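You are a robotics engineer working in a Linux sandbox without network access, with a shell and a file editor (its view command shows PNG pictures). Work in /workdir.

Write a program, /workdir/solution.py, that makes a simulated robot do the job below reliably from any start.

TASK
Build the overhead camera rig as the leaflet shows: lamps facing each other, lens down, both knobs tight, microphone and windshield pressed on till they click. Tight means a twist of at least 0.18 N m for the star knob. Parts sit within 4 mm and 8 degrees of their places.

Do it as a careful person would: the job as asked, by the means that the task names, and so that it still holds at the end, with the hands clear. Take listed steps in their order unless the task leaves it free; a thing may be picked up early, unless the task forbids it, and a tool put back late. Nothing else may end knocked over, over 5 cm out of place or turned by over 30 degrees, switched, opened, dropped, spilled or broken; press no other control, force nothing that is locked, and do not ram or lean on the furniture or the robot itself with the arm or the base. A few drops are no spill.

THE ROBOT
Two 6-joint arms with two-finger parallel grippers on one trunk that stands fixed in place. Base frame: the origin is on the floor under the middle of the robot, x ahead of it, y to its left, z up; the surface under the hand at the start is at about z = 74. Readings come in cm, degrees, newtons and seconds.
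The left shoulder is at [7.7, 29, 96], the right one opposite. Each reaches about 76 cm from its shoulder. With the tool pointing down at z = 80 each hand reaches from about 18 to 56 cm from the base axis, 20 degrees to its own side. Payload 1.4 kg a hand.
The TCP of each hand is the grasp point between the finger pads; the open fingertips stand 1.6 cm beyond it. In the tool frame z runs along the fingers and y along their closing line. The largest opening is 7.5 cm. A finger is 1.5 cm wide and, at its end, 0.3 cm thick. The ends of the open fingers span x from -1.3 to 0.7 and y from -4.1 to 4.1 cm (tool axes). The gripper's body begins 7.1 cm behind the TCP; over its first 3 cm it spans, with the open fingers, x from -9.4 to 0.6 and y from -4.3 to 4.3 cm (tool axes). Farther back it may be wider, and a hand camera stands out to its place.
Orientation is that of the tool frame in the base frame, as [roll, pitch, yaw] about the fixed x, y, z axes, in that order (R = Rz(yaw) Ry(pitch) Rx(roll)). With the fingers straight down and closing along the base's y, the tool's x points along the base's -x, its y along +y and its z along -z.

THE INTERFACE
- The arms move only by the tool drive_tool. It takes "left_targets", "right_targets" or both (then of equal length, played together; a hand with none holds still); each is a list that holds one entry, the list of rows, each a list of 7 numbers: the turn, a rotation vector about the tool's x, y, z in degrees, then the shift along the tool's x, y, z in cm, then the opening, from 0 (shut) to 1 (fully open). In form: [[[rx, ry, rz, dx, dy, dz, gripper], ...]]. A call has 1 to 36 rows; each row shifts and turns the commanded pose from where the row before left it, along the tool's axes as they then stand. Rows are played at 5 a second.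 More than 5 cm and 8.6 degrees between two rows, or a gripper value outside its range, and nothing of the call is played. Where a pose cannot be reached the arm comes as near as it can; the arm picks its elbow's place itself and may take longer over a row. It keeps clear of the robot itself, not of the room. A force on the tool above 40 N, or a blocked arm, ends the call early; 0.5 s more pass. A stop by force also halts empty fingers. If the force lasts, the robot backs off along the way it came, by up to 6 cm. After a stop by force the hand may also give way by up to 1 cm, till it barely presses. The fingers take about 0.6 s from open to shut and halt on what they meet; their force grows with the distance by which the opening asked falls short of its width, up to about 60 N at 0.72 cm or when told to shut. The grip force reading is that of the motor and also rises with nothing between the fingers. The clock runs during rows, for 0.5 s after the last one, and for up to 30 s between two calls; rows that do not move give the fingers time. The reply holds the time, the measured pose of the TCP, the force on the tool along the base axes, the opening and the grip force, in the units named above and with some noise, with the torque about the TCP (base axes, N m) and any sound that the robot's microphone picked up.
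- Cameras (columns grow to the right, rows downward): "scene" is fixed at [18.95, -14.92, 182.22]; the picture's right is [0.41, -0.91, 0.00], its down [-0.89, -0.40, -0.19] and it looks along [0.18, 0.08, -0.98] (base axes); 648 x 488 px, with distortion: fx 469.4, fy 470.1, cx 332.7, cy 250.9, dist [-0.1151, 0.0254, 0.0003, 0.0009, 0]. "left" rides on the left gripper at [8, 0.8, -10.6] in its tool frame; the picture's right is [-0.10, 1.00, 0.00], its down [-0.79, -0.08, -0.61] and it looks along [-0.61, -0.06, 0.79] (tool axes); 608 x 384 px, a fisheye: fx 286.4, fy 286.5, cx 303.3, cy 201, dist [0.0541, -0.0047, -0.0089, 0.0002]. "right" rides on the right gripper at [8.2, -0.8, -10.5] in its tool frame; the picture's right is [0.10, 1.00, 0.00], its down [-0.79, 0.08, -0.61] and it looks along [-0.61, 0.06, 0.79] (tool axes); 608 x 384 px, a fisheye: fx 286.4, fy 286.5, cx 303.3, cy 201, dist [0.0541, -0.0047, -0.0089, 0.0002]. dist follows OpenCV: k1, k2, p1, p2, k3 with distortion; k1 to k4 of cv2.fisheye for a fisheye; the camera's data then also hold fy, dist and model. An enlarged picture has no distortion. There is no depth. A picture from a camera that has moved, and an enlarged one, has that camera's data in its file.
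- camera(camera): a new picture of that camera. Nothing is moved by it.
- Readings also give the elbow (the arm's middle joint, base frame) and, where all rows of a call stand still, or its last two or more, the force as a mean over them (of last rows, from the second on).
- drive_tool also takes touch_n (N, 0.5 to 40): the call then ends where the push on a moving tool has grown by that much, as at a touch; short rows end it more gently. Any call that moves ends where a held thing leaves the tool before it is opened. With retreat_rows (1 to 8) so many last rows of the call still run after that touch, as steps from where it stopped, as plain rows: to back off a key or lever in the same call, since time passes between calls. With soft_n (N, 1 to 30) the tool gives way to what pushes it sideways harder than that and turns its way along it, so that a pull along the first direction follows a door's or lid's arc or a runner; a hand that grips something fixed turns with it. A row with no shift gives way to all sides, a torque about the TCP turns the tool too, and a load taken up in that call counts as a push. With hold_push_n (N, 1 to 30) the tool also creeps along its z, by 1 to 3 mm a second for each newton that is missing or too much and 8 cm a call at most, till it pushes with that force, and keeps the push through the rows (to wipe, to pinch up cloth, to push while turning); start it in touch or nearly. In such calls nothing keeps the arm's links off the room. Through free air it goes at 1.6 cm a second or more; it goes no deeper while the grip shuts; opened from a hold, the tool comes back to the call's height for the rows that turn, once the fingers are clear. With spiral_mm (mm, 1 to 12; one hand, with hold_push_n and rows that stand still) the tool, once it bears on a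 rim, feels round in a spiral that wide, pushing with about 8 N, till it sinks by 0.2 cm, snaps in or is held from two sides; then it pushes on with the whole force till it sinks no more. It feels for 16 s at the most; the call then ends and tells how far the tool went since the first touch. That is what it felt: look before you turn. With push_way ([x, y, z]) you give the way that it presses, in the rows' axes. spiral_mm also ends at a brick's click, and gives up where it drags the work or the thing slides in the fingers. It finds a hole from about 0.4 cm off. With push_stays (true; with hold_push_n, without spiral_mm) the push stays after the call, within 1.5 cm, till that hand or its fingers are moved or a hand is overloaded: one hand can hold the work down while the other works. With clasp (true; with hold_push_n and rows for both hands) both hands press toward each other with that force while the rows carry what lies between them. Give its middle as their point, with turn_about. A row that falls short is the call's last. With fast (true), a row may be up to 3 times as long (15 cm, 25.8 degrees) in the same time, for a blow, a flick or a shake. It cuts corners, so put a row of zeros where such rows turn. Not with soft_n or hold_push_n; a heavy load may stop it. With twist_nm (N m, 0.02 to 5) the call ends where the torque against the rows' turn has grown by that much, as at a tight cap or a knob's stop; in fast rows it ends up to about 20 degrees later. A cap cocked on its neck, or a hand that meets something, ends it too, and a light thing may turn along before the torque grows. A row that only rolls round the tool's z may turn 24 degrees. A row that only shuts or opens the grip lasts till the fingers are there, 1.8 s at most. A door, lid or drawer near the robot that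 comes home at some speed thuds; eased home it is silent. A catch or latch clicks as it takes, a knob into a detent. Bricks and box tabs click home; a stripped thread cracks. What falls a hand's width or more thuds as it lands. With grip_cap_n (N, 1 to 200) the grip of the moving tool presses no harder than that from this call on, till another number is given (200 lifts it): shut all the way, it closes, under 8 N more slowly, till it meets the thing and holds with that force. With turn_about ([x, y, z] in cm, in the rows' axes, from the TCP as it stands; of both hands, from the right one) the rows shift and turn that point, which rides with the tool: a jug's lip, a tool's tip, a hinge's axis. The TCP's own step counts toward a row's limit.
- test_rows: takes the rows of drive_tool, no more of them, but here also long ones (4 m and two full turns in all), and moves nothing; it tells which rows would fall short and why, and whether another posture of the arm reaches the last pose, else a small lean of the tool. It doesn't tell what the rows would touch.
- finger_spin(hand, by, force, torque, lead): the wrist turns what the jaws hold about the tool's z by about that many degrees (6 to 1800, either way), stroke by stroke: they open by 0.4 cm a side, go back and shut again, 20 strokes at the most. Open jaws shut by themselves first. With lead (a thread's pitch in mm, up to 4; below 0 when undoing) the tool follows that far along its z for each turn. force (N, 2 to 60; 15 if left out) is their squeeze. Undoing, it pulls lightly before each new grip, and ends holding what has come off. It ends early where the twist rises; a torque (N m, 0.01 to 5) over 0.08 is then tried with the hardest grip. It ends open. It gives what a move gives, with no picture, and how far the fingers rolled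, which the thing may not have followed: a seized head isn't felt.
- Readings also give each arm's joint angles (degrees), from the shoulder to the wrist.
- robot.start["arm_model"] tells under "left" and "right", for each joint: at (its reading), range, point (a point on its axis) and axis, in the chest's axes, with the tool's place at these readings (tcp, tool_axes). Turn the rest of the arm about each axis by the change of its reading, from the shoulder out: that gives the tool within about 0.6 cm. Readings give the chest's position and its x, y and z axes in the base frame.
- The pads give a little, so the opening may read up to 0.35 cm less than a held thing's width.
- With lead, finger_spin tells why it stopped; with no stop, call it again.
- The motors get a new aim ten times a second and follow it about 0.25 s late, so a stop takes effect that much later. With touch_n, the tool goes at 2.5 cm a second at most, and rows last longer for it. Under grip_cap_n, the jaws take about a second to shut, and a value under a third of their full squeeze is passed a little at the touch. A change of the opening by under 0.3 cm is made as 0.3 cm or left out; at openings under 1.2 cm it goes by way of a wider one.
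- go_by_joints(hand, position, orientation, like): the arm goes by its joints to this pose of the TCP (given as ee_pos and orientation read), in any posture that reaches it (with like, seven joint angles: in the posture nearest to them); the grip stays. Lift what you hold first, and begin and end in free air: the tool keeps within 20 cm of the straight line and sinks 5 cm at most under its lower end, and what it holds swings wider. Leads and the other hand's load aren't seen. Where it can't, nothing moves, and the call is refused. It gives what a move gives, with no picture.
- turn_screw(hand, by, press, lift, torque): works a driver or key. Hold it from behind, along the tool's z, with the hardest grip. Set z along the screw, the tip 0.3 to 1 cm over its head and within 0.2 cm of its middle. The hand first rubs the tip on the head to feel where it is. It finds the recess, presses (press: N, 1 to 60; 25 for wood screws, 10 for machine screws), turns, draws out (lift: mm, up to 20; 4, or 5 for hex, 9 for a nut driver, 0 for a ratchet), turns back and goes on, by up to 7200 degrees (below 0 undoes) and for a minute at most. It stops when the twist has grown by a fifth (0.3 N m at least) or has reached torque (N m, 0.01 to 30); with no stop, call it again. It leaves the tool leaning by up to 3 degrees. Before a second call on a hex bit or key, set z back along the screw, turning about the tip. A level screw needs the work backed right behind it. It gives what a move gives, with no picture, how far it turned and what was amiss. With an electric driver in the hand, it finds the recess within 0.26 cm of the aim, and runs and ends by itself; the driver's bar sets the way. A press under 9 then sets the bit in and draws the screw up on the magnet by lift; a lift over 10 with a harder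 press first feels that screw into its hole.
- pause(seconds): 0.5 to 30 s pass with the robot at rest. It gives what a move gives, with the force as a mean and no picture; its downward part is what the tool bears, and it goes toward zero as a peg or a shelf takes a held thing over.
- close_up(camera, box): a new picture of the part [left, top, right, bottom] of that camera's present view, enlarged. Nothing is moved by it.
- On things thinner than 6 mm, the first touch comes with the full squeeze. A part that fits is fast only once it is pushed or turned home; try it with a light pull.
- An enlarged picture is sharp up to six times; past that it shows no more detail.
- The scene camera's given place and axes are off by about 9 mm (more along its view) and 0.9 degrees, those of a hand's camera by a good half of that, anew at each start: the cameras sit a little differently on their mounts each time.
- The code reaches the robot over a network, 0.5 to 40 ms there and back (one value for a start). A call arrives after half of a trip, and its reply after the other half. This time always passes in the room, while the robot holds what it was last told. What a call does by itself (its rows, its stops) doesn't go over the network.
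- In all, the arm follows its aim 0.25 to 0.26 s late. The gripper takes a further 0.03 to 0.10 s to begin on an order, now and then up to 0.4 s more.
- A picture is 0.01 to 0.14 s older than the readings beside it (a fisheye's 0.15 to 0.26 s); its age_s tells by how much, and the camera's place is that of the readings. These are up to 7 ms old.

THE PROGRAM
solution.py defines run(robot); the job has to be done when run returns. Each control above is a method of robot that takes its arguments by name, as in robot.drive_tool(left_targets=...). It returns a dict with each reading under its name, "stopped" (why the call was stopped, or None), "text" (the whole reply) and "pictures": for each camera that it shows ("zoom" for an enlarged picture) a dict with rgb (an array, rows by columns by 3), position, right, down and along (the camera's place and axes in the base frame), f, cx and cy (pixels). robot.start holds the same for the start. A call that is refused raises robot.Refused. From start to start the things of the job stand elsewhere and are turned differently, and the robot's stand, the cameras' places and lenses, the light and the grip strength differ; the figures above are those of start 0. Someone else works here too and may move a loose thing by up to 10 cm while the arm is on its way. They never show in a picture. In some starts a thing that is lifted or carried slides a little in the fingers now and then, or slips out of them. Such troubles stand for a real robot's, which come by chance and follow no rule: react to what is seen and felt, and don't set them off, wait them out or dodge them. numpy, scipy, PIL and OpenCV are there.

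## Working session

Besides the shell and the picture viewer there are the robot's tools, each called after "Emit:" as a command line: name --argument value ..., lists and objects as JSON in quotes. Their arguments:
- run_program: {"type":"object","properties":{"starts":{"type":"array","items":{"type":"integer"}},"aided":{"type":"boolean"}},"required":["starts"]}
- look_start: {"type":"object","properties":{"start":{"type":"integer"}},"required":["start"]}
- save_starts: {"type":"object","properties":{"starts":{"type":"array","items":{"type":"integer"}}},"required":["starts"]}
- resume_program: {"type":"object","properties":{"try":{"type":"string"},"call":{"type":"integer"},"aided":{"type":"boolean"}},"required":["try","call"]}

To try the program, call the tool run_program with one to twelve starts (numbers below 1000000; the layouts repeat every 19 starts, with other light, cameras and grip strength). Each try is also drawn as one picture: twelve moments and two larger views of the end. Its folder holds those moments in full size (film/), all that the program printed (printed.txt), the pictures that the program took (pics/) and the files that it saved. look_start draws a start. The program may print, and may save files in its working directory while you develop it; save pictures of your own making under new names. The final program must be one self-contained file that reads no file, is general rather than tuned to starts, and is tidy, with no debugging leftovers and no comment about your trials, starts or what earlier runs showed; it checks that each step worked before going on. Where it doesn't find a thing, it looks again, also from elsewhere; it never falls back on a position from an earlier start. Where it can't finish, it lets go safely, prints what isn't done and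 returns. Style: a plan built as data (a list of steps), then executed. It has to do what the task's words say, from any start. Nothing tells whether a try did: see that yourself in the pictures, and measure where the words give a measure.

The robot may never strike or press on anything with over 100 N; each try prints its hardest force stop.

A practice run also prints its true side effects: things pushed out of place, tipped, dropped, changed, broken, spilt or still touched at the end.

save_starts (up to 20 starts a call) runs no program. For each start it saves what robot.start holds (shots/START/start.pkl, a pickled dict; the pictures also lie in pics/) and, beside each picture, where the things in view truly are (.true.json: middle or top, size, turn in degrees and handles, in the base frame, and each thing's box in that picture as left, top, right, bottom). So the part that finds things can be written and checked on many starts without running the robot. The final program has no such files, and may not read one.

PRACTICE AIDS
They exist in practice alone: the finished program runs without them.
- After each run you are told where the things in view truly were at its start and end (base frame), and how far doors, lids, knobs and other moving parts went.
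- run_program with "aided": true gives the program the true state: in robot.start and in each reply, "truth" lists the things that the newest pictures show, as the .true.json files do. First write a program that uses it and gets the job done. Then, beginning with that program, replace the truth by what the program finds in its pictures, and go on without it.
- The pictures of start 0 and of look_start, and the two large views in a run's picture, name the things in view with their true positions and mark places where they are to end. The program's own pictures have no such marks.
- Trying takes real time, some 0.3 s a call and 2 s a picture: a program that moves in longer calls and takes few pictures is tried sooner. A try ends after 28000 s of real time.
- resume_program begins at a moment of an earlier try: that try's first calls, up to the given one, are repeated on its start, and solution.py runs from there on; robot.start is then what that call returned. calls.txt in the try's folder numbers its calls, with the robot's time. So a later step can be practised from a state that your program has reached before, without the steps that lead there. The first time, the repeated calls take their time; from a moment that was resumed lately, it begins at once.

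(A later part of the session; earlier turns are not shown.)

```bash
cd /workdir; wc -l solution.py; md5sum solution.py; ls; head -60 solution.py
```

```text
2446 solution.py
7152264240b4665addb5788e21ba3ffe  solution.py
__pycache__
dev
pics
runs
shots
solution.py
start0
tmp
"""Builds the overhead camera rig of the leaflet with two arms.

The hands' cameras survey the table and calibrate the arms against the rig's base. For each step
of PLAN the part is found, a grasp is chosen that suits both its present and its final place (by
way of the table if none does), and the part is lined up by sight, seated by feel and inspected.
Lengths are in cm, angles in degrees, forces in N. A pose is a 4 x 4 matrix.
"""
from contextlib import contextmanager, nullcontext, suppress
from copy import copy
from dataclasses import dataclass, replace
from functools import cached_property
from itertools import chain, compress, product

import cv2
import numpy as np
from scipy import linalg, ndimage
from scipy.spatial import ConvexHull
from scipy.spatial.transform import Rotation

TABLE = 74.0
UP = np.array([0.0, 0.0, 1.0])


class Mishap(Exception):
    """Something did not go as planned; the step is tried again."""


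# ---------------------------------------------------------------------------------- geometry

def pose(position=(0, 0, 0), rotation=None):
    position = np.asarray(position, float)
    T = np.tile(np.eye(4), position.shape[:-1] + (1, 1))
    T[..., :3, 3] = position
    if rotation is not None:
        T[..., :3, :3] = rotation
    return T


def at(x=0, y=0, z=0):
    return pose(np.stack(np.broadcast_arrays(x, y, z), -1))


def turn(axis, angle):
    angle = np.radians(angle)
    T = np.tile(np.eye(4), np.shape(angle) + (1, 1))
    i, j = (axis + 1) % 3, (axis + 2) % 3
    T[..., i, i] = T[..., j, j] = np.cos(angle)
    T[..., j, i] = np.sin(angle)
    T[..., i, j] = -np.sin(angle)
    return T


def rx(angle):
    return turn(0, angle)


def ry(angle):
    return turn(1, angle)
```

Emit:
run_program --starts '[1000,1001,1002,1003,1004,1005,1006,1007,1008,1009,1010,1011]'

```text
start 1000: the program ran to its end; ended at 1436 s after 1012 calls; force stops 0; side effects: none; picture: runs/039_start1000/film.png
truly, at the start (base frame, cm): square post middle [44.1, 19.6, 83.0], turned -68.0 degrees; video lamp middle [30.2, 7.2, 78.0], turned -55.0 degrees; orange filter middle [50.9, -42.6, 77.5], turned -101.0 degrees; square post middle [46.6, 13.5, 83.0], turned -68.0 degrees; video lamp middle [34.7, -51.0, 78.0], turned -58.0 degrees; blue filter middle [52.2, -36.1, 77.5], turned -101.0 degrees; cross bar middle [27.5, -18.9, 74.5], turned -88.0 degrees; camera cradle middle [41.0, -37.4, 75.2], turned 71.0 degrees; little camera middle [50.5, 27.6, 75.9], turned -91.0 degrees; star knob middle [31.8, 14.4, 75.0], turned 105.0 degrees; star knob middle [32.3, 21.8, 75.0], turned 130.0 degrees; microphone middle [27.6, -41.6, 75.1], turned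 -166.0 degrees; windshield middle [63.5, -25.5, 75.5], turned -113.0 degrees; cork candle holder middle [35.0, 61.5, 75.4], turned -90.0 degrees; rig base middle [46.5, -11.0, 76.7], turned -90.0 degrees; cork candle holder middle [43.0, 61.5, 75.4], turned -90.0 degrees
truly, at the end (base frame, cm): square post middle [48.3, 2.0, 84.0], turned -91.0 degrees; video lamp middle [40.9, 1.0, 79.6], turned 0.0 degrees; orange filter middle [40.9, 0.2, 82.6], turned 1.0 degrees; square post middle [48.3, -24.0, 84.0], turned -92.0 degrees; video lamp middle [40.9, -23.0, 79.6], turned -180.0 degrees; blue filter middle [40.9, -22.2, 82.6], turned 1.0 degrees; cross bar middle [48.3, -11.0, 91.1], turned 90.0 degrees; camera cradle middle [48.3, -11.0, 91.8], turned 88.0 degrees; little camera middle [48.4, -10.9, 92.9], turned -92.0 degrees; star knob middle [48.3, -24.0, 92.6], turned 59.0 degrees; star knob middle [48.3, 2.0, 92.6], turned 99.0 degrees; microphone middle [53.1, -18.0, 78.6], turned -99.0 degrees; windshield middle [53.1, -18.0, 81.3], turned -126.0 degrees; white candle middle [53.0, 45.8, 78.7], turned -90.0 degrees; filter block middle [51.6, -39.5, 75.1], turned -100.0 degrees; post block middle [45.0, 16.7, 75.4], turned -68.0 degrees
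cross bar: the cross bar is no longer where it was
The rig is built.

start 1001: the program ran to its end; ended at 1262 s after 895 calls; force stops 0; side effects: none; picture: runs/039_start1001/film.png
truly, at the start (base frame, cm): square post middle [45.8, 25.0, 83.0], turned -63.0 degrees; video lamp middle [55.8, 40.0, 78.0], turned 96.0 degrees; orange filter middle [53.9, -33.6, 77.5], turned -84.0 degrees; square post middle [48.9, 19.1, 83.0], turned -63.0 degrees; video lamp middle [61.8, -30.6, 78.0], turned -163.0 degrees; blue filter middle [53.2, -27.0, 77.5], turned -84.0 degrees; cross bar middle [30.7, -11.1, 74.5], turned -88.0 degrees; camera cradle middle [37.7, -37.3, 75.2], turned 175.0 degrees; little camera middle [28.6, 14.5, 75.9], turned 116.0 degrees; star knob middle [63.8, -6.0, 75.0], turned 13.0 degrees; star knob middle [60.3, 2.2, 75.0], turned -67.0 degrees; microphone middle [43.5, -30.2, 75.1], turned -144.0 degrees; windshield middle [41.0, -44.2, 75.5], turned 34.0 degrees; post block middle [47.4, 22.1, 75.4], turned -63.0 degrees; rig base middle [46.5, -6.0, 76.7], turned -90.0 degrees; filter block middle [53.7, -30.3, 75.1], turned -84.0 degrees
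truly, at the end (base frame, cm): square post middle [48.3, 7.0, 84.0], turned -92.0 degrees; video lamp middle [40.9, 6.0, 79.6], turned 0.0 degrees; orange filter middle [40.9, 5.2, 82.6], turned 0.0 degrees; square post middle [48.3, -19.0, 84.0], turned -1.0 degrees; video lamp middle [40.9, -18.0, 79.6], turned -180.0 degrees; blue filter middle [40.9, -17.2, 82.6], turned 180.0 degrees; cross bar middle [48.2, -5.9, 91.1], turned 90.0 degrees; camera cradle middle [48.3, -5.9, 91.8], turned 90.0 degrees; little camera middle [48.3, -5.8, 92.9], turned 90.0 degrees; star knob middle [48.3, -19.0, 92.6], turned -93.0 degrees; star knob middle [48.3, 7.0, 92.6], turned -31.0 degrees; microphone middle [53.1, -13.0, 78.6], turned 143.0 degrees; windshield middle [53.1, -13.0, 81.3], turned -120.0 degrees; post block middle [46.9, 21.7, 75.4], turned -66.0 degrees; filter block middle [53.4, -30.3, 75.1], turned -83.0 degrees; white candle middle [53.0, 50.8, 78.7], turned -90.0 degrees
The rig is built.

start 1002: the program ran to its end; ended at 1482 s after 1085 calls; force stops 0; side effects: none; picture: runs/039_start1002/film.png
truly, at the start (base frame, cm): square post middle [59.6, 18.1, 83.0], turned -104.0 degrees; video lamp middle [35.4, 10.6, 78.0], turned -110.0 degrees; orange filter middle [59.4, -36.8, 77.5], turned -91.0 degrees; square post middle [58.1, 11.7, 83.0], turned -104.0 degrees; video lamp middle [32.2, -32.8, 78.0], turned 35.0 degrees; blue filter middle [59.6, -30.2, 77.5], turned -91.0 degrees; cross bar middle [25.2, -4.9, 74.5], turned -95.0 degrees; camera cradle middle [34.7, -53.2, 75.2], turned 127.0 degrees; little camera middle [42.9, 27.0, 75.9], turned 174.0 degrees; star knob middle [28.8, 18.1, 75.0],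 turned 5.0 degrees; star knob middle [63.6, 26.8, 75.0], turned 104.0 degrees; microphone middle [48.8, -33.1, 75.1], turned -155.0 degrees; windshield middle [32.8, -40.6, 75.5], turned -85.0 degrees; rig base middle [41.5, -11.0, 76.7], turned -90.0 degrees; post block middle [58.9, 14.9, 75.4], turned -104.0 degrees; white candle middle [48.0, 45.8, 78.7], turned -90.0 degrees
truly, at the end (base frame, cm): square post middle [43.3, 2.0, 84.0], turned -91.0 degrees; video lamp middle [35.9, 1.0, 79.6], turned -1.0 degrees; orange filter middle [35.9, 0.2, 82.6], turned -1.0 degrees; square post middle [43.3, -24.0, 84.0], turned 180.0 degrees; video lamp middle [35.9, -23.0, 79.6], turned -179.0 degrees; blue filter middle [35.9, -22.2, 82.6], turned 1.0 degrees; cross bar middle [43.3, -11.0, 91.1], turned -90.0 degrees; camera cradle middle [43.3, -10.9, 91.8], turned -89.0 degrees; little camera middle [43.4, -10.9, 92.9], turned 92.0 degrees; star knob middle [43.3, -24.0, 92.6], turned -110.0 degrees; star knob middle [43.3, 2.0, 92.6], turned 82.0 degrees; microphone middle [48.1, -18.0, 78.6], turned -126.0 degrees; windshield middle [48.1, -18.0, 81.3], turned -122.0 degrees; white candle middle [48.0, 45.8, 78.7], turned -90.0 degrees; red candle middle [48.0, 49.4, 78.7], turned -90.0 degrees; red candle middle [48.0, 53.0, 78.7], turned -90.0 degrees
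cross bar: the arm was stopped: stopped in row 4 (right hand): the held thing left the tool; the commanded pose is now the measured one
The rig is built.

start 1003: the program ran to its end; ended at 1607 s after 1190 calls; force stops 0; side effects: none; picture: runs/039_start1003/film.png
truly, at the start (base frame, cm): square post middle [42.3, 26.4, 83.0], turned -89.0 degrees; video lamp middle [54.0, 7.8, 78.0], turned 85.0 degrees; orange filter middle [54.8, -19.3, 77.5], turned -104.0 degrees; square post middle [42.4, 19.8, 83.0], turned -89.0 degrees; video lamp middle [30.8, -29.8, 78.0], turned -98.0 degrees; blue filter middle [56.5, -12.9, 77.5], turned -104.0 degrees; cross bar middle [26.0, -3.1, 74.5], turned -87.0 degrees; camera cradle middle [33.0, -41.0, 75.2], turned -51.0 degrees; little camera middle [23.3, 18.4, 75.9], turned -147.0 degrees; star knob middle [26.5, 35.0, 75.0], turned -115.0 degrees; star knob middle [51.4, 24.8, 75.0], turned -148.0 degrees; microphone middle [21.7, -29.3, 75.1], turned -121.0 degrees; windshield middle [51.1, -30.2, 75.5], turned 166.0 degrees; post block middle [42.4, 23.1, 75.4], turned -89.0 degrees; rig base middle [41.5, -1.0, 76.7], turned -90.0 degrees; white candle middle [48.0, 55.8, 78.7], turned -90.0 degrees
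truly, at the end (base frame, cm): square post middle [43.3, 12.0, 84.0], turned -91.0 degrees; video lamp middle [35.9, 11.0, 79.6], turned -1.0 degrees; orange filter middle [35.9, 10.2, 82.6], turned -180.0 degrees; square post middle [43.3, -14.0, 84.0], turned -91.0 degrees; video lamp middle [35.9, -13.0, 79.6], turned 179.0 degrees; blue filter middle [35.9, -12.2, 82.6], turned 179.0 degrees; cross bar middle [43.4, -1.0, 91.1], turned -90.0 degrees; camera cradle middle [43.3, -1.0, 91.8], turned 90.0 degrees; little camera middle [43.3, -1.1, 92.9], turned 90.0 degrees; star knob middle [43.3, 12.0, 92.6], turned -112.0 degrees; star knob middle [43.3, -14.0, 92.6], turned -171.0 degrees; microphone middle [48.1, -8.0, 78.6], turned -108.0 degrees; windshield middle [48.1, -8.0, 81.3], turned 135.0 degrees; post block middle [42.0, 22.9, 75.4], turned -89.0 degrees; white candle middle [48.0, 55.8, 78.7], turned -90.0 degrees; red candle middle [48.0, 59.4, 78.7], turned -90.0 degrees
The rig is built.

start 1004: the program ran to its end; ended at 1391 s after 1010 calls; force stops 0; side effects: none; picture: runs/039_start1004/film.png
truly, at the start (base frame, cm): square post middle [59.2, 27.8, 83.0], turned -98.0 degrees; video lamp middle [50.0, 15.4, 78.0], turned -85.0 degrees; orange filter middle [54.9, -36.5, 77.5], turned -113.0 degrees; square post middle [58.4, 21.3, 83.0], turned -98.0 degrees; video lamp middle [51.7, -49.3, 78.0], turned -143.0 degrees; blue filter middle [57.5, -30.4, 77.5], turned -113.0 degrees; cross bar middle [30.7, -6.6, 74.5], turned 90.0 degrees; camera cradle middle [37.8, -30.4, 75.2], turned -28.0 degrees; little camera middle [51.0, 35.5, 75.9], turned 148.0 degrees; star knob middle [60.2, -8.2,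 75.0], turned -133.0 degrees; star knob middle [41.9, 18.2, 75.0], turned 11.0 degrees; microphone middle [38.2, -42.4, 75.1], turned -152.0 degrees; windshield middle [39.3, -51.2, 75.5], turned -148.0 degrees; rig base middle [46.5, -6.0, 76.7], turned -90.0 degrees; filter block middle [56.3, -33.5, 75.1], turned -113.0 degrees; cork candle holder middle [35.0, 66.5, 75.4], turned -90.0 degrees
truly, at the end (base frame, cm): square post middle [48.3, 7.0, 84.0], turned -91.0 degrees; video lamp middle [40.9, 6.0, 79.6], turned -1.0 degrees; orange filter middle [40.9, 5.2, 82.6], turned 180.0 degrees; square post middle [48.3, -19.0, 84.0], turned 179.0 degrees; video lamp middle [40.9, -18.0, 79.6], turned 180.0 degrees; blue filter middle [40.9, -17.2, 82.6], turned 180.0 degrees; cross bar middle [48.3, -6.1, 91.1], turned -90.0 degrees; camera cradle middle [48.3, -6.1, 91.8], turned -89.0 degrees; little camera middle [48.3, -6.1, 92.9], turned 91.0 degrees; star knob middle [48.3, -19.0, 92.6], turned -172.0 degrees; star knob middle [48.3, 7.0, 92.6], turned -72.0 degrees; microphone middle [53.1, -13.0, 78.6], turned -121.0 degrees; windshield middle [53.1, -13.0, 81.3], turned -100.0 degrees; white candle middle [53.0, 50.8, 78.7], turned -90.0 degrees; filter block middle [55.9, -33.3, 75.1], turned -112.0 degrees; red candle middle [53.0, 54.4, 78.7], turned -90.0 degrees
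The rig is built.

start 1005: the program ran to its end; ended at 1418 s after 1051 calls; force stops 0; side effects: none; picture: runs/039_start1005/film.png
truly, at the start (base frame, cm): square post middle [55.5, 22.8, 83.0], turned -117.0 degrees; video lamp middle [38.1, 19.9, 78.0], turned -24.0 degrees; orange filter middle [55.5, -33.3, 77.5], turned -86.0 degrees; square post middle [52.5, 17.0, 83.0], turned -117.0 degrees; video lamp middle [77.3, -28.6, 78.0], turned -99.0 degrees; blue filter middle [55.0, -26.8, 77.5], turned -86.0 degrees; cross bar middle [35.5, -15.9, 74.5], turned 79.0 degrees; camera cradle middle [37.0, -39.3, 75.2], turned 32.0 degrees; little camera middle [60.2, 33.2, 75.9], turned -16.0 degrees; star knob middle [38.2, 11.8, 75.0], turned 101.0 degrees; star knob middle [66.0, -5.7, 75.0], turned -80.0 degrees; microphone middle [46.0, -31.8, 75.1], turned -40.0 degrees; windshield middle [66.2, -21.1, 75.5], turned -49.0 degrees; post block middle [54.0, 19.9, 75.4], turned -117.0 degrees; rig base middle [51.5, -6.0, 76.7], turned -90.0 degrees; filter block middle [55.4, -30.0, 75.1], turned -86.0 degrees
truly, at the end (base frame, cm): square post middle [53.3, 7.0, 84.0], turned -91.0 degrees; video lamp middle [45.9, 6.0, 79.6], turned 0.0 degrees; orange filter middle [45.9, 5.2, 82.6], turned 0.0 degrees; square post middle [53.3, -19.0, 84.0], turned 179.0 degrees; video lamp middle [45.9, -18.0, 79.6], turned -180.0 degrees; blue filter middle [45.9, -17.2, 82.6], turned 180.0 degrees; cross bar middle [53.4, -6.1, 91.1], turned -90.0 degrees; camera cradle middle [53.4, -6.1, 91.8], turned -90.0 degrees; little camera middle [53.4, -6.1, 92.9], turned -91.0 degrees; star knob middle [53.3, 7.0, 92.6], turned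 35.0 degrees; star knob middle [53.3, -19.0, 92.6], turned -49.0 degrees; microphone middle [58.1, -13.0, 78.6], turned 140.0 degrees; windshield middle [58.1, -13.0, 81.3], turned -144.0 degrees; filter block middle [55.1, -30.1, 75.1], turned -85.0 degrees; post block middle [53.6, 19.8, 75.4], turned -115.0 degrees; white candle middle [58.0, 50.8, 78.7], turned -90.0 degrees
The rig is built.

start 1006: the program ran to its end; ended at 1671 s after 1220 calls; force stops 0; side effects: none; picture: runs/039_start1006/film.png
truly, at the start (base frame, cm): square post middle [54.6, 17.7, 83.0], turned -70.0 degrees; video lamp middle [36.3, 17.4, 78.0], turned -2.0 degrees; orange filter middle [54.4, -38.8, 77.5], turned -101.0 degrees; square post middle [56.8, 11.5, 83.0], turned -70.0 degrees; video lamp middle [71.3, -18.3, 78.0], turned -33.0 degrees; blue filter middle [55.7, -32.3, 77.5], turned -101.0 degrees; cross bar middle [42.3, -4.6, 74.5], turned -93.0 degrees; camera cradle middle [51.8, -47.7, 75.2], turned -84.0 degrees; little camera middle [53.0, 34.3, 75.9], turned -77.0 degrees; star knob middle [47.7, 24.9, 75.0], turned 85.0 degrees; star knob middle [47.3, 19.4, 75.0], turned -96.0 degrees; microphone middle [43.2, -34.6, 75.1], turned -78.0 degrees; windshield middle [70.5, -28.8, 75.5], turned -34.0 degrees; cork candle holder middle [45.0, 61.5, 75.4], turned -90.0 degrees; cork candle holder middle [53.0, 61.5, 75.4], turned -90.0 degrees; filter block middle [55.2, -35.6, 75.1], turned -101.0 degrees
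truly, at the end (base frame, cm): square post middle [58.3, 2.0, 84.0], turned -91.0 degrees; video lamp middle [50.9, 1.0, 79.6], turned 0.0 degrees; orange filter middle [50.9, 0.2, 82.6], turned -179.0 degrees; square post middle [58.3, -23.9, 84.0], turned -91.0 degrees; video lamp middle [50.9, -23.0, 79.6], turned -179.0 degrees; blue filter middle [50.9, -22.2, 82.6], turned -178.0 degrees; cross bar middle [58.2, -11.0, 91.1], turned -90.0 degrees; camera cradle middle [58.2, -11.1, 91.8], turned -89.0 degrees; little camera middle [58.2, -11.1, 92.9], turned 91.0 degrees; star knob middle [58.3, 2.0, 92.6], turned 36.0 degrees; star knob middle [58.3, -23.9, 92.6], turned -143.0 degrees; microphone middle [63.1, -18.0, 78.6], turned -102.0 degrees; windshield middle [63.1, -18.0, 81.3], turned -159.0 degrees; filter block middle [55.5, -35.6, 75.1], turned -101.0 degrees; post block middle [55.2, 14.3, 75.4], turned -73.0 degrees; white candle middle [63.0, 45.8, 78.7], turned -90.0 degrees
The rig is built.

start 1007: the program ran to its end; ended at 1324 s after 947 calls; force stops 0; side effects: none; picture: runs/039_start1007/film.png
truly, at the start (base frame, cm): square post middle [57.0, 11.4, 83.0], turned -84.0 degrees; video lamp middle [32.7, 11.2, 78.0], turned 32.0 degrees; orange filter middle [48.1, -40.7, 77.5], turned -82.0 degrees; square post middle [57.7, 4.8, 83.0], turned -84.0 degrees; video lamp middle [56.9, -16.0, 78.0], turned 56.0 degrees; blue filter middle [47.2, -34.2, 77.5], turned -82.0 degrees; cross bar middle [23.4, -6.0, 74.5], turned -83.0 degrees; camera cradle middle [25.1, -43.1, 75.2], turned 150.0 degrees; little camera middle [23.2, 28.0, 75.9], turned -18.0 degrees; star knob middle [41.3, 12.7,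 75.0], turned 179.0 degrees; star knob middle [56.0, -3.4, 75.0], turned 31.0 degrees; microphone middle [55.0, -40.6, 75.1], turned -25.0 degrees; windshield middle [25.3, -28.1, 75.5], turned -116.0 degrees; rig base middle [41.5, -11.0, 76.7], turned -90.0 degrees; filter block middle [47.8, -37.4, 75.1], turned -82.0 degrees; post block middle [57.4, 8.1, 75.4], turned -84.0 degrees
truly, at the end (base frame, cm): square post middle [43.3, 2.0, 84.0], turned -92.0 degrees; video lamp middle [35.9, 1.0, 79.6], turned 0.0 degrees; orange filter middle [35.9, 0.2, 82.7], turned 1.0 degrees; square post middle [43.3, -24.0, 84.0], turned -1.0 degrees; video lamp middle [35.9, -23.0, 79.6], turned -179.0 degrees; blue filter middle [35.9, -22.2, 82.6], turned 0.0 degrees; cross bar middle [43.2, -10.9, 91.1], turned -90.0 degrees; camera cradle middle [43.3, -10.9, 91.8], turned 90.0 degrees; little camera middle [43.3, -10.8, 92.9], turned -89.0 degrees; star knob middle [43.3, 2.0, 92.6], turned -157.0 degrees; star knob middle [43.3, -24.0, 92.6], turned -104.0 degrees; microphone middle [48.1, -18.0, 78.6], turned 143.0 degrees; windshield middle [48.1, -18.0, 81.3], turned -135.0 degrees; white candle middle [48.0, 45.8, 78.7], turned -90.0 degrees; filter block middle [47.4, -37.4, 75.1], turned -81.0 degrees; red candle middle [48.0, 49.4, 78.7], turned -90.0 degrees
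cross bar: the fingers missed the cross bar
The rig is built.

start 1008: the program ran to its end; ended at 1358 s after 975 calls; force stops 0; side effects: none; picture: runs/039_start1008/film.png
truly, at the start (base frame, cm): square post middle [46.8, 28.6, 83.0], turned -80.0 degrees; video lamp middle [29.9, 10.1, 78.0], turned 59.0 degrees; orange filter middle [52.2, -36.5, 77.5], turned -99.0 degrees; square post middle [48.0, 22.1, 83.0], turned -80.0 degrees; video lamp middle [35.8, -33.8, 78.0], turned 171.0 degrees; blue filter middle [53.3, -29.9, 77.5], turned -99.0 degrees; cross bar middle [28.8, -11.7, 74.5], turned 107.0 degrees; camera cradle middle [62.0, -26.1, 75.2], turned -170.0 degrees; little camera middle [60.5, 16.8, 75.9], turned 9.0 degrees; star knob middle [32.8, 25.3, 75.0], turned 110.0 degrees; star knob middle [35.7, 31.7, 75.0], turned -144.0 degrees; microphone middle [28.7, -34.7, 75.1], turned 74.0 degrees; windshield middle [42.6, -36.6, 75.5], turned -9.0 degrees; post block middle [47.4, 25.3, 75.4], turned -80.0 degrees; rig base middle [46.5, -6.0, 76.7], turned -90.0 degrees; filter block middle [52.9, -33.2, 75.1], turned -99.0 degrees
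truly, at the end (base frame, cm): square post middle [48.3, 7.0, 84.0], turned -92.0 degrees; video lamp middle [40.9, 6.0, 79.6], turned 0.0 degrees; orange filter middle [40.9, 5.2, 82.6], turned 1.0 degrees; square post middle [48.3, -19.0, 84.0], turned -1.0 degrees; video lamp middle [40.9, -18.0, 79.6], turned -180.0 degrees; blue filter middle [40.9, -17.2, 82.6], turned 180.0 degrees; cross bar middle [48.3, -5.9, 91.1], turned -90.0 degrees; camera cradle middle [48.4, -5.9, 91.8], turned -90.0 degrees; little camera middle [48.4, -6.0, 92.9], turned -90.0 degrees; star knob middle [48.3, -19.0, 92.6], turned 66.0 degrees; star knob middle [48.3, 7.0, 92.6], turned -95.0 degrees; microphone middle [53.1, -13.0, 78.6], turned -119.0 degrees; windshield middle [53.1, -13.0, 81.3], turned -137.0 degrees; post block middle [47.2, 25.0, 75.4], turned -80.0 degrees; filter block middle [52.5, -33.2, 75.1], turned -99.0 degrees; white candle middle [53.0, 50.8, 78.7], turned -90.0 degrees
The rig is built.

start 1009: the program ran to its end; ended at 1374 s after 994 calls; force stops 0; side effects: none; picture: runs/039_start1009/film.png
truly, at the start (base frame, cm): square post middle [65.5, 6.1, 83.0], turned -103.0 degrees; video lamp middle [35.7, 9.7, 78.0], turned 73.0 degrees; orange filter middle [58.4, -50.2, 77.5], turned -59.0 degrees; square post middle [64.0, -0.3, 83.0], turned -103.0 degrees; video lamp middle [46.0, -61.4, 78.0], turned 79.0 degrees; blue filter middle [54.9, -44.6, 77.5], turned -59.0 degrees; cross bar middle [32.8, -22.0, 74.5], turned 87.0 degrees; camera cradle middle [35.1, -59.1, 75.2], turned 109.0 degrees; little camera middle [36.7, 21.1, 75.9], turned -10.0 degrees; star knob middle [62.5, 13.9, 75.0], turned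 118.0 degrees; star knob middle [41.3, 0.7, 75.0], turned 154.0 degrees; microphone middle [37.5, -44.2, 75.1], turned -113.0 degrees; windshield middle [45.8, -53.0, 75.5], turned 123.0 degrees; rig base middle [46.5, -21.0, 76.7], turned -90.0 degrees; cork candle holder middle [35.0, 51.5, 75.4], turned -90.0 degrees; cork candle holder middle [43.0, 51.5, 75.4], turned -90.0 degrees
truly, at the end (base frame, cm): square post middle [48.3, -8.0, 84.0], turned 178.0 degrees; video lamp middle [40.9, -9.0, 79.6], turned 0.0 degrees; orange filter middle [40.9, -9.8, 82.6], turned 1.0 degrees; square post middle [48.3, -34.0, 84.0], turned -91.0 degrees; video lamp middle [40.9, -33.0, 79.6], turned -179.0 degrees; blue filter middle [40.9, -32.2, 82.6], turned 1.0 degrees; cross bar middle [48.2, -20.9, 91.1], turned -90.0 degrees; camera cradle middle [48.2, -21.0, 91.8], turned 90.0 degrees; little camera middle [48.3, -21.0, 92.9], turned -90.0 degrees; star knob middle [48.3, -8.0, 92.6], turned 81.0 degrees; star knob middle [48.3, -34.0, 92.6], turned 116.0 degrees; microphone middle [53.1, -28.0, 78.6], turned -117.0 degrees; windshield middle [53.1, -28.0, 81.3], turned 109.0 degrees; white candle middle [53.0, 35.8, 78.7], turned -90.0 degrees; red candle middle [53.0, 39.4, 78.7], turned -90.0 degrees; red candle middle [53.0, 43.0, 78.7], turned -90.0 degrees
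The rig is built.

start 1010: the program ran to its end; ended at 1751 s after 1251 calls; force stops 0; side effects: none; picture: runs/039_start1010/film.png
truly, at the start (base frame, cm): square post middle [60.2, 26.3, 83.0], turned -111.0 degrees; video lamp middle [40.0, 25.1, 78.0], turned -140.0 degrees; orange filter middle [56.5, -29.3, 77.5], turned -72.0 degrees; square post middle [57.9, 20.2, 83.0], turned -111.0 degrees; video lamp middle [35.8, -33.3, 78.0], turned 31.0 degrees; blue filter middle [54.5, -23.0, 77.5], turned -72.0 degrees; cross bar middle [30.7, -3.3, 74.5], turned -88.0 degrees; camera cradle middle [38.9, -25.7, 75.2], turned -169.0 degrees; little camera middle [54.9, 36.0, 75.9], turned 44.0 degrees; star knob middle [30.2, 28.4, 75.0], turned -80.0 degrees; star knob middle [47.1, 26.9, 75.0], turned -112.0 degrees; microphone middle [59.5, -10.8, 75.1], turned 148.0 degrees; windshield middle [56.5, -39.6, 75.5], turned -92.0 degrees; rig base middle [46.5, -1.0, 76.7], turned -90.0 degrees; post block middle [59.1, 23.2, 75.4], turned -111.0 degrees; filter block middle [55.7, -26.1, 75.1], turned -72.0 degrees
truly, at the end (base frame, cm): square post middle [48.3, 12.0, 84.0], turned -91.0 degrees; video lamp middle [40.9, 11.0, 79.6], turned -1.0 degrees; orange filter middle [40.9, 10.2, 82.6], turned -1.0 degrees; square post middle [48.3, -14.0, 84.0], turned 179.0 degrees; video lamp middle [40.9, -13.0, 79.6], turned -180.0 degrees; blue filter middle [40.9, -12.2, 82.6], turned -179.0 degrees; cross bar middle [48.4, -1.0, 91.1], turned -90.0 degrees; camera cradle middle [48.3, -0.9, 91.8], turned 90.0 degrees; little camera middle [48.3, -0.9, 92.9], turned 90.0 degrees; star knob middle [48.3, 12.0, 92.6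], turned -132.0 degrees; star knob middle [48.3, -14.0, 92.6], turned -107.0 degrees; microphone middle [53.1, -8.0, 78.6], turned 138.0 degrees; windshield middle [53.1, -8.0, 81.3], turned -104.0 degrees; filter block middle [55.7, -26.1, 75.1], turned -71.0 degrees; white candle middle [53.0, 55.8, 78.7], turned -90.0 degrees; post block middle [58.7, 23.4, 75.4], turned -113.0 degrees
The rig is built.

start 1011: the program ran to its end; ended at 1222 s after 907 calls; force stops 0; side effects: none; picture: runs/039_start1011/film.png
truly, at the start (base frame, cm): square post middle [41.7, 22.3, 83.0], turned -94.0 degrees; video lamp middle [56.6, 3.5, 78.0], turned 111.0 degrees; orange filter middle [38.7, -35.3, 77.5], turned -86.0 degrees; square post middle [41.2, 15.7, 83.0], turned -94.0 degrees; video lamp middle [23.4, -33.5, 78.0], turned 137.0 degrees; blue filter middle [38.3, -28.7, 77.5], turned -86.0 degrees; cross bar middle [27.2, 10.4, 74.5], turned 88.0 degrees; camera cradle middle [56.4, -35.0, 75.2], turned -20.0 degrees; little camera middle [53.1, 20.7, 75.9], turned -87.0 degrees; star knob middle [24.7, 35.8, 75.0], turned -148.0 degrees; star knob middle [54.8, 11.1, 75.0], turned 33.0 degrees; microphone middle [43.0, -46.2, 75.1], turned -18.0 degrees; windshield middle [38.7, -52.9, 75.5], turned 2.0 degrees; rig base middle [41.5, -6.0, 76.7], turned -90.0 degrees; post block middle [41.4, 19.0, 75.4], turned -94.0 degrees; filter block middle [38.6, -32.0, 75.1], turned -86.0 degrees
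truly, at the end (base frame, cm): square post middle [43.3, 7.0, 84.0], turned -91.0 degrees; video lamp middle [35.9, 6.1, 79.6], turned 0.0 degrees; orange filter middle [35.9, 5.2, 82.6], turned 0.0 degrees; square post middle [43.3, -19.0, 84.0], turned -92.0 degrees; video lamp middle [35.9, -18.0, 79.6], turned -180.0 degrees; blue filter middle [35.9, -17.2, 82.6], turned 0.0 degrees; cross bar middle [43.3, -6.1, 91.1], turned 90.0 degrees; camera cradle middle [43.3, -6.1, 91.8], turned 90.0 degrees; little camera middle [43.4, -6.2, 92.9], turned -90.0 degrees; star knob middle [43.3, 7.0, 92.6], turned -157.0 degrees; star knob middle [43.3, -19.0, 92.6], turned -123.0 degrees; microphone middle [48.1, -13.0, 78.6], turned -72.0 degrees; windshield middle [48.1, -13.0, 81.3], turned -114.0 degrees; filter block middle [38.3, -32.0, 75.1], turned -86.0 degrees; post block middle [41.2, 19.1, 75.4], turned -93.0 degrees; white candle middle [48.0, 50.8, 78.7], turned -90.0 degrees
The rig is built.
```

```bash
cd /workdir; ls runs/039_start1002 runs/039_start1002/film; for d in runs/039_start*; do echo "== $d"; cat $d/printed.txt; done; head -20 runs/039_start1002/calls.txt
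```

```text
runs/039_start1002:
calls.txt
film
film.png
pics
printed.txt
solution.py

runs/039_start1002/film:
00_0s.png
01_35s.png
02_117s.png
03_174s.png
04_246s.png
05_341s.png
06_522s.png
07_720s.png
08_897s.png
09_1052s.png
10_1303s.png
11_1482s.png
== runs/039_start1000
cross bar: the cross bar is no longer where it was
The rig is built.
== runs/039_start1001
The rig is built.
== runs/039_start1002
cross bar: the arm was stopped: stopped in row 4 (right hand): the held thing left the tool; the commanded pose is now the measured one
The rig is built.
== runs/039_start1003
The rig is built.
== runs/039_start1004
The rig is built.
== runs/039_start1005
The rig is built.
== runs/039_start1006
The rig is built.
== runs/039_start1007
cross bar: the fingers missed the cross bar
The rig is built.
== runs/039_start1008
The rig is built.
== runs/039_start1009
The rig is built.
== runs/039_start1010
The rig is built.
== runs/039_start1011
The rig is built.
1 2.4 s drive_tool
2 4.4 s drive_tool
3 5.9 s drive_tool
4 6.0 s camera
5 6.0 s close_up
6 6.1 s camera
7 6.3 s close_up
8 8.9 s drive_tool
9 8.9 s camera
10 10.8 s drive_tool
11 10.9 s camera
12 11.1 s close_up
13 13.1 s drive_tool
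14 13.1 s camera
15 13.3 s close_up
16 15.0 s drive_tool
17 15.0 s camera
18 15.2 s close_up
19 16.8 s drive_tool
20 16.9 s camera
```

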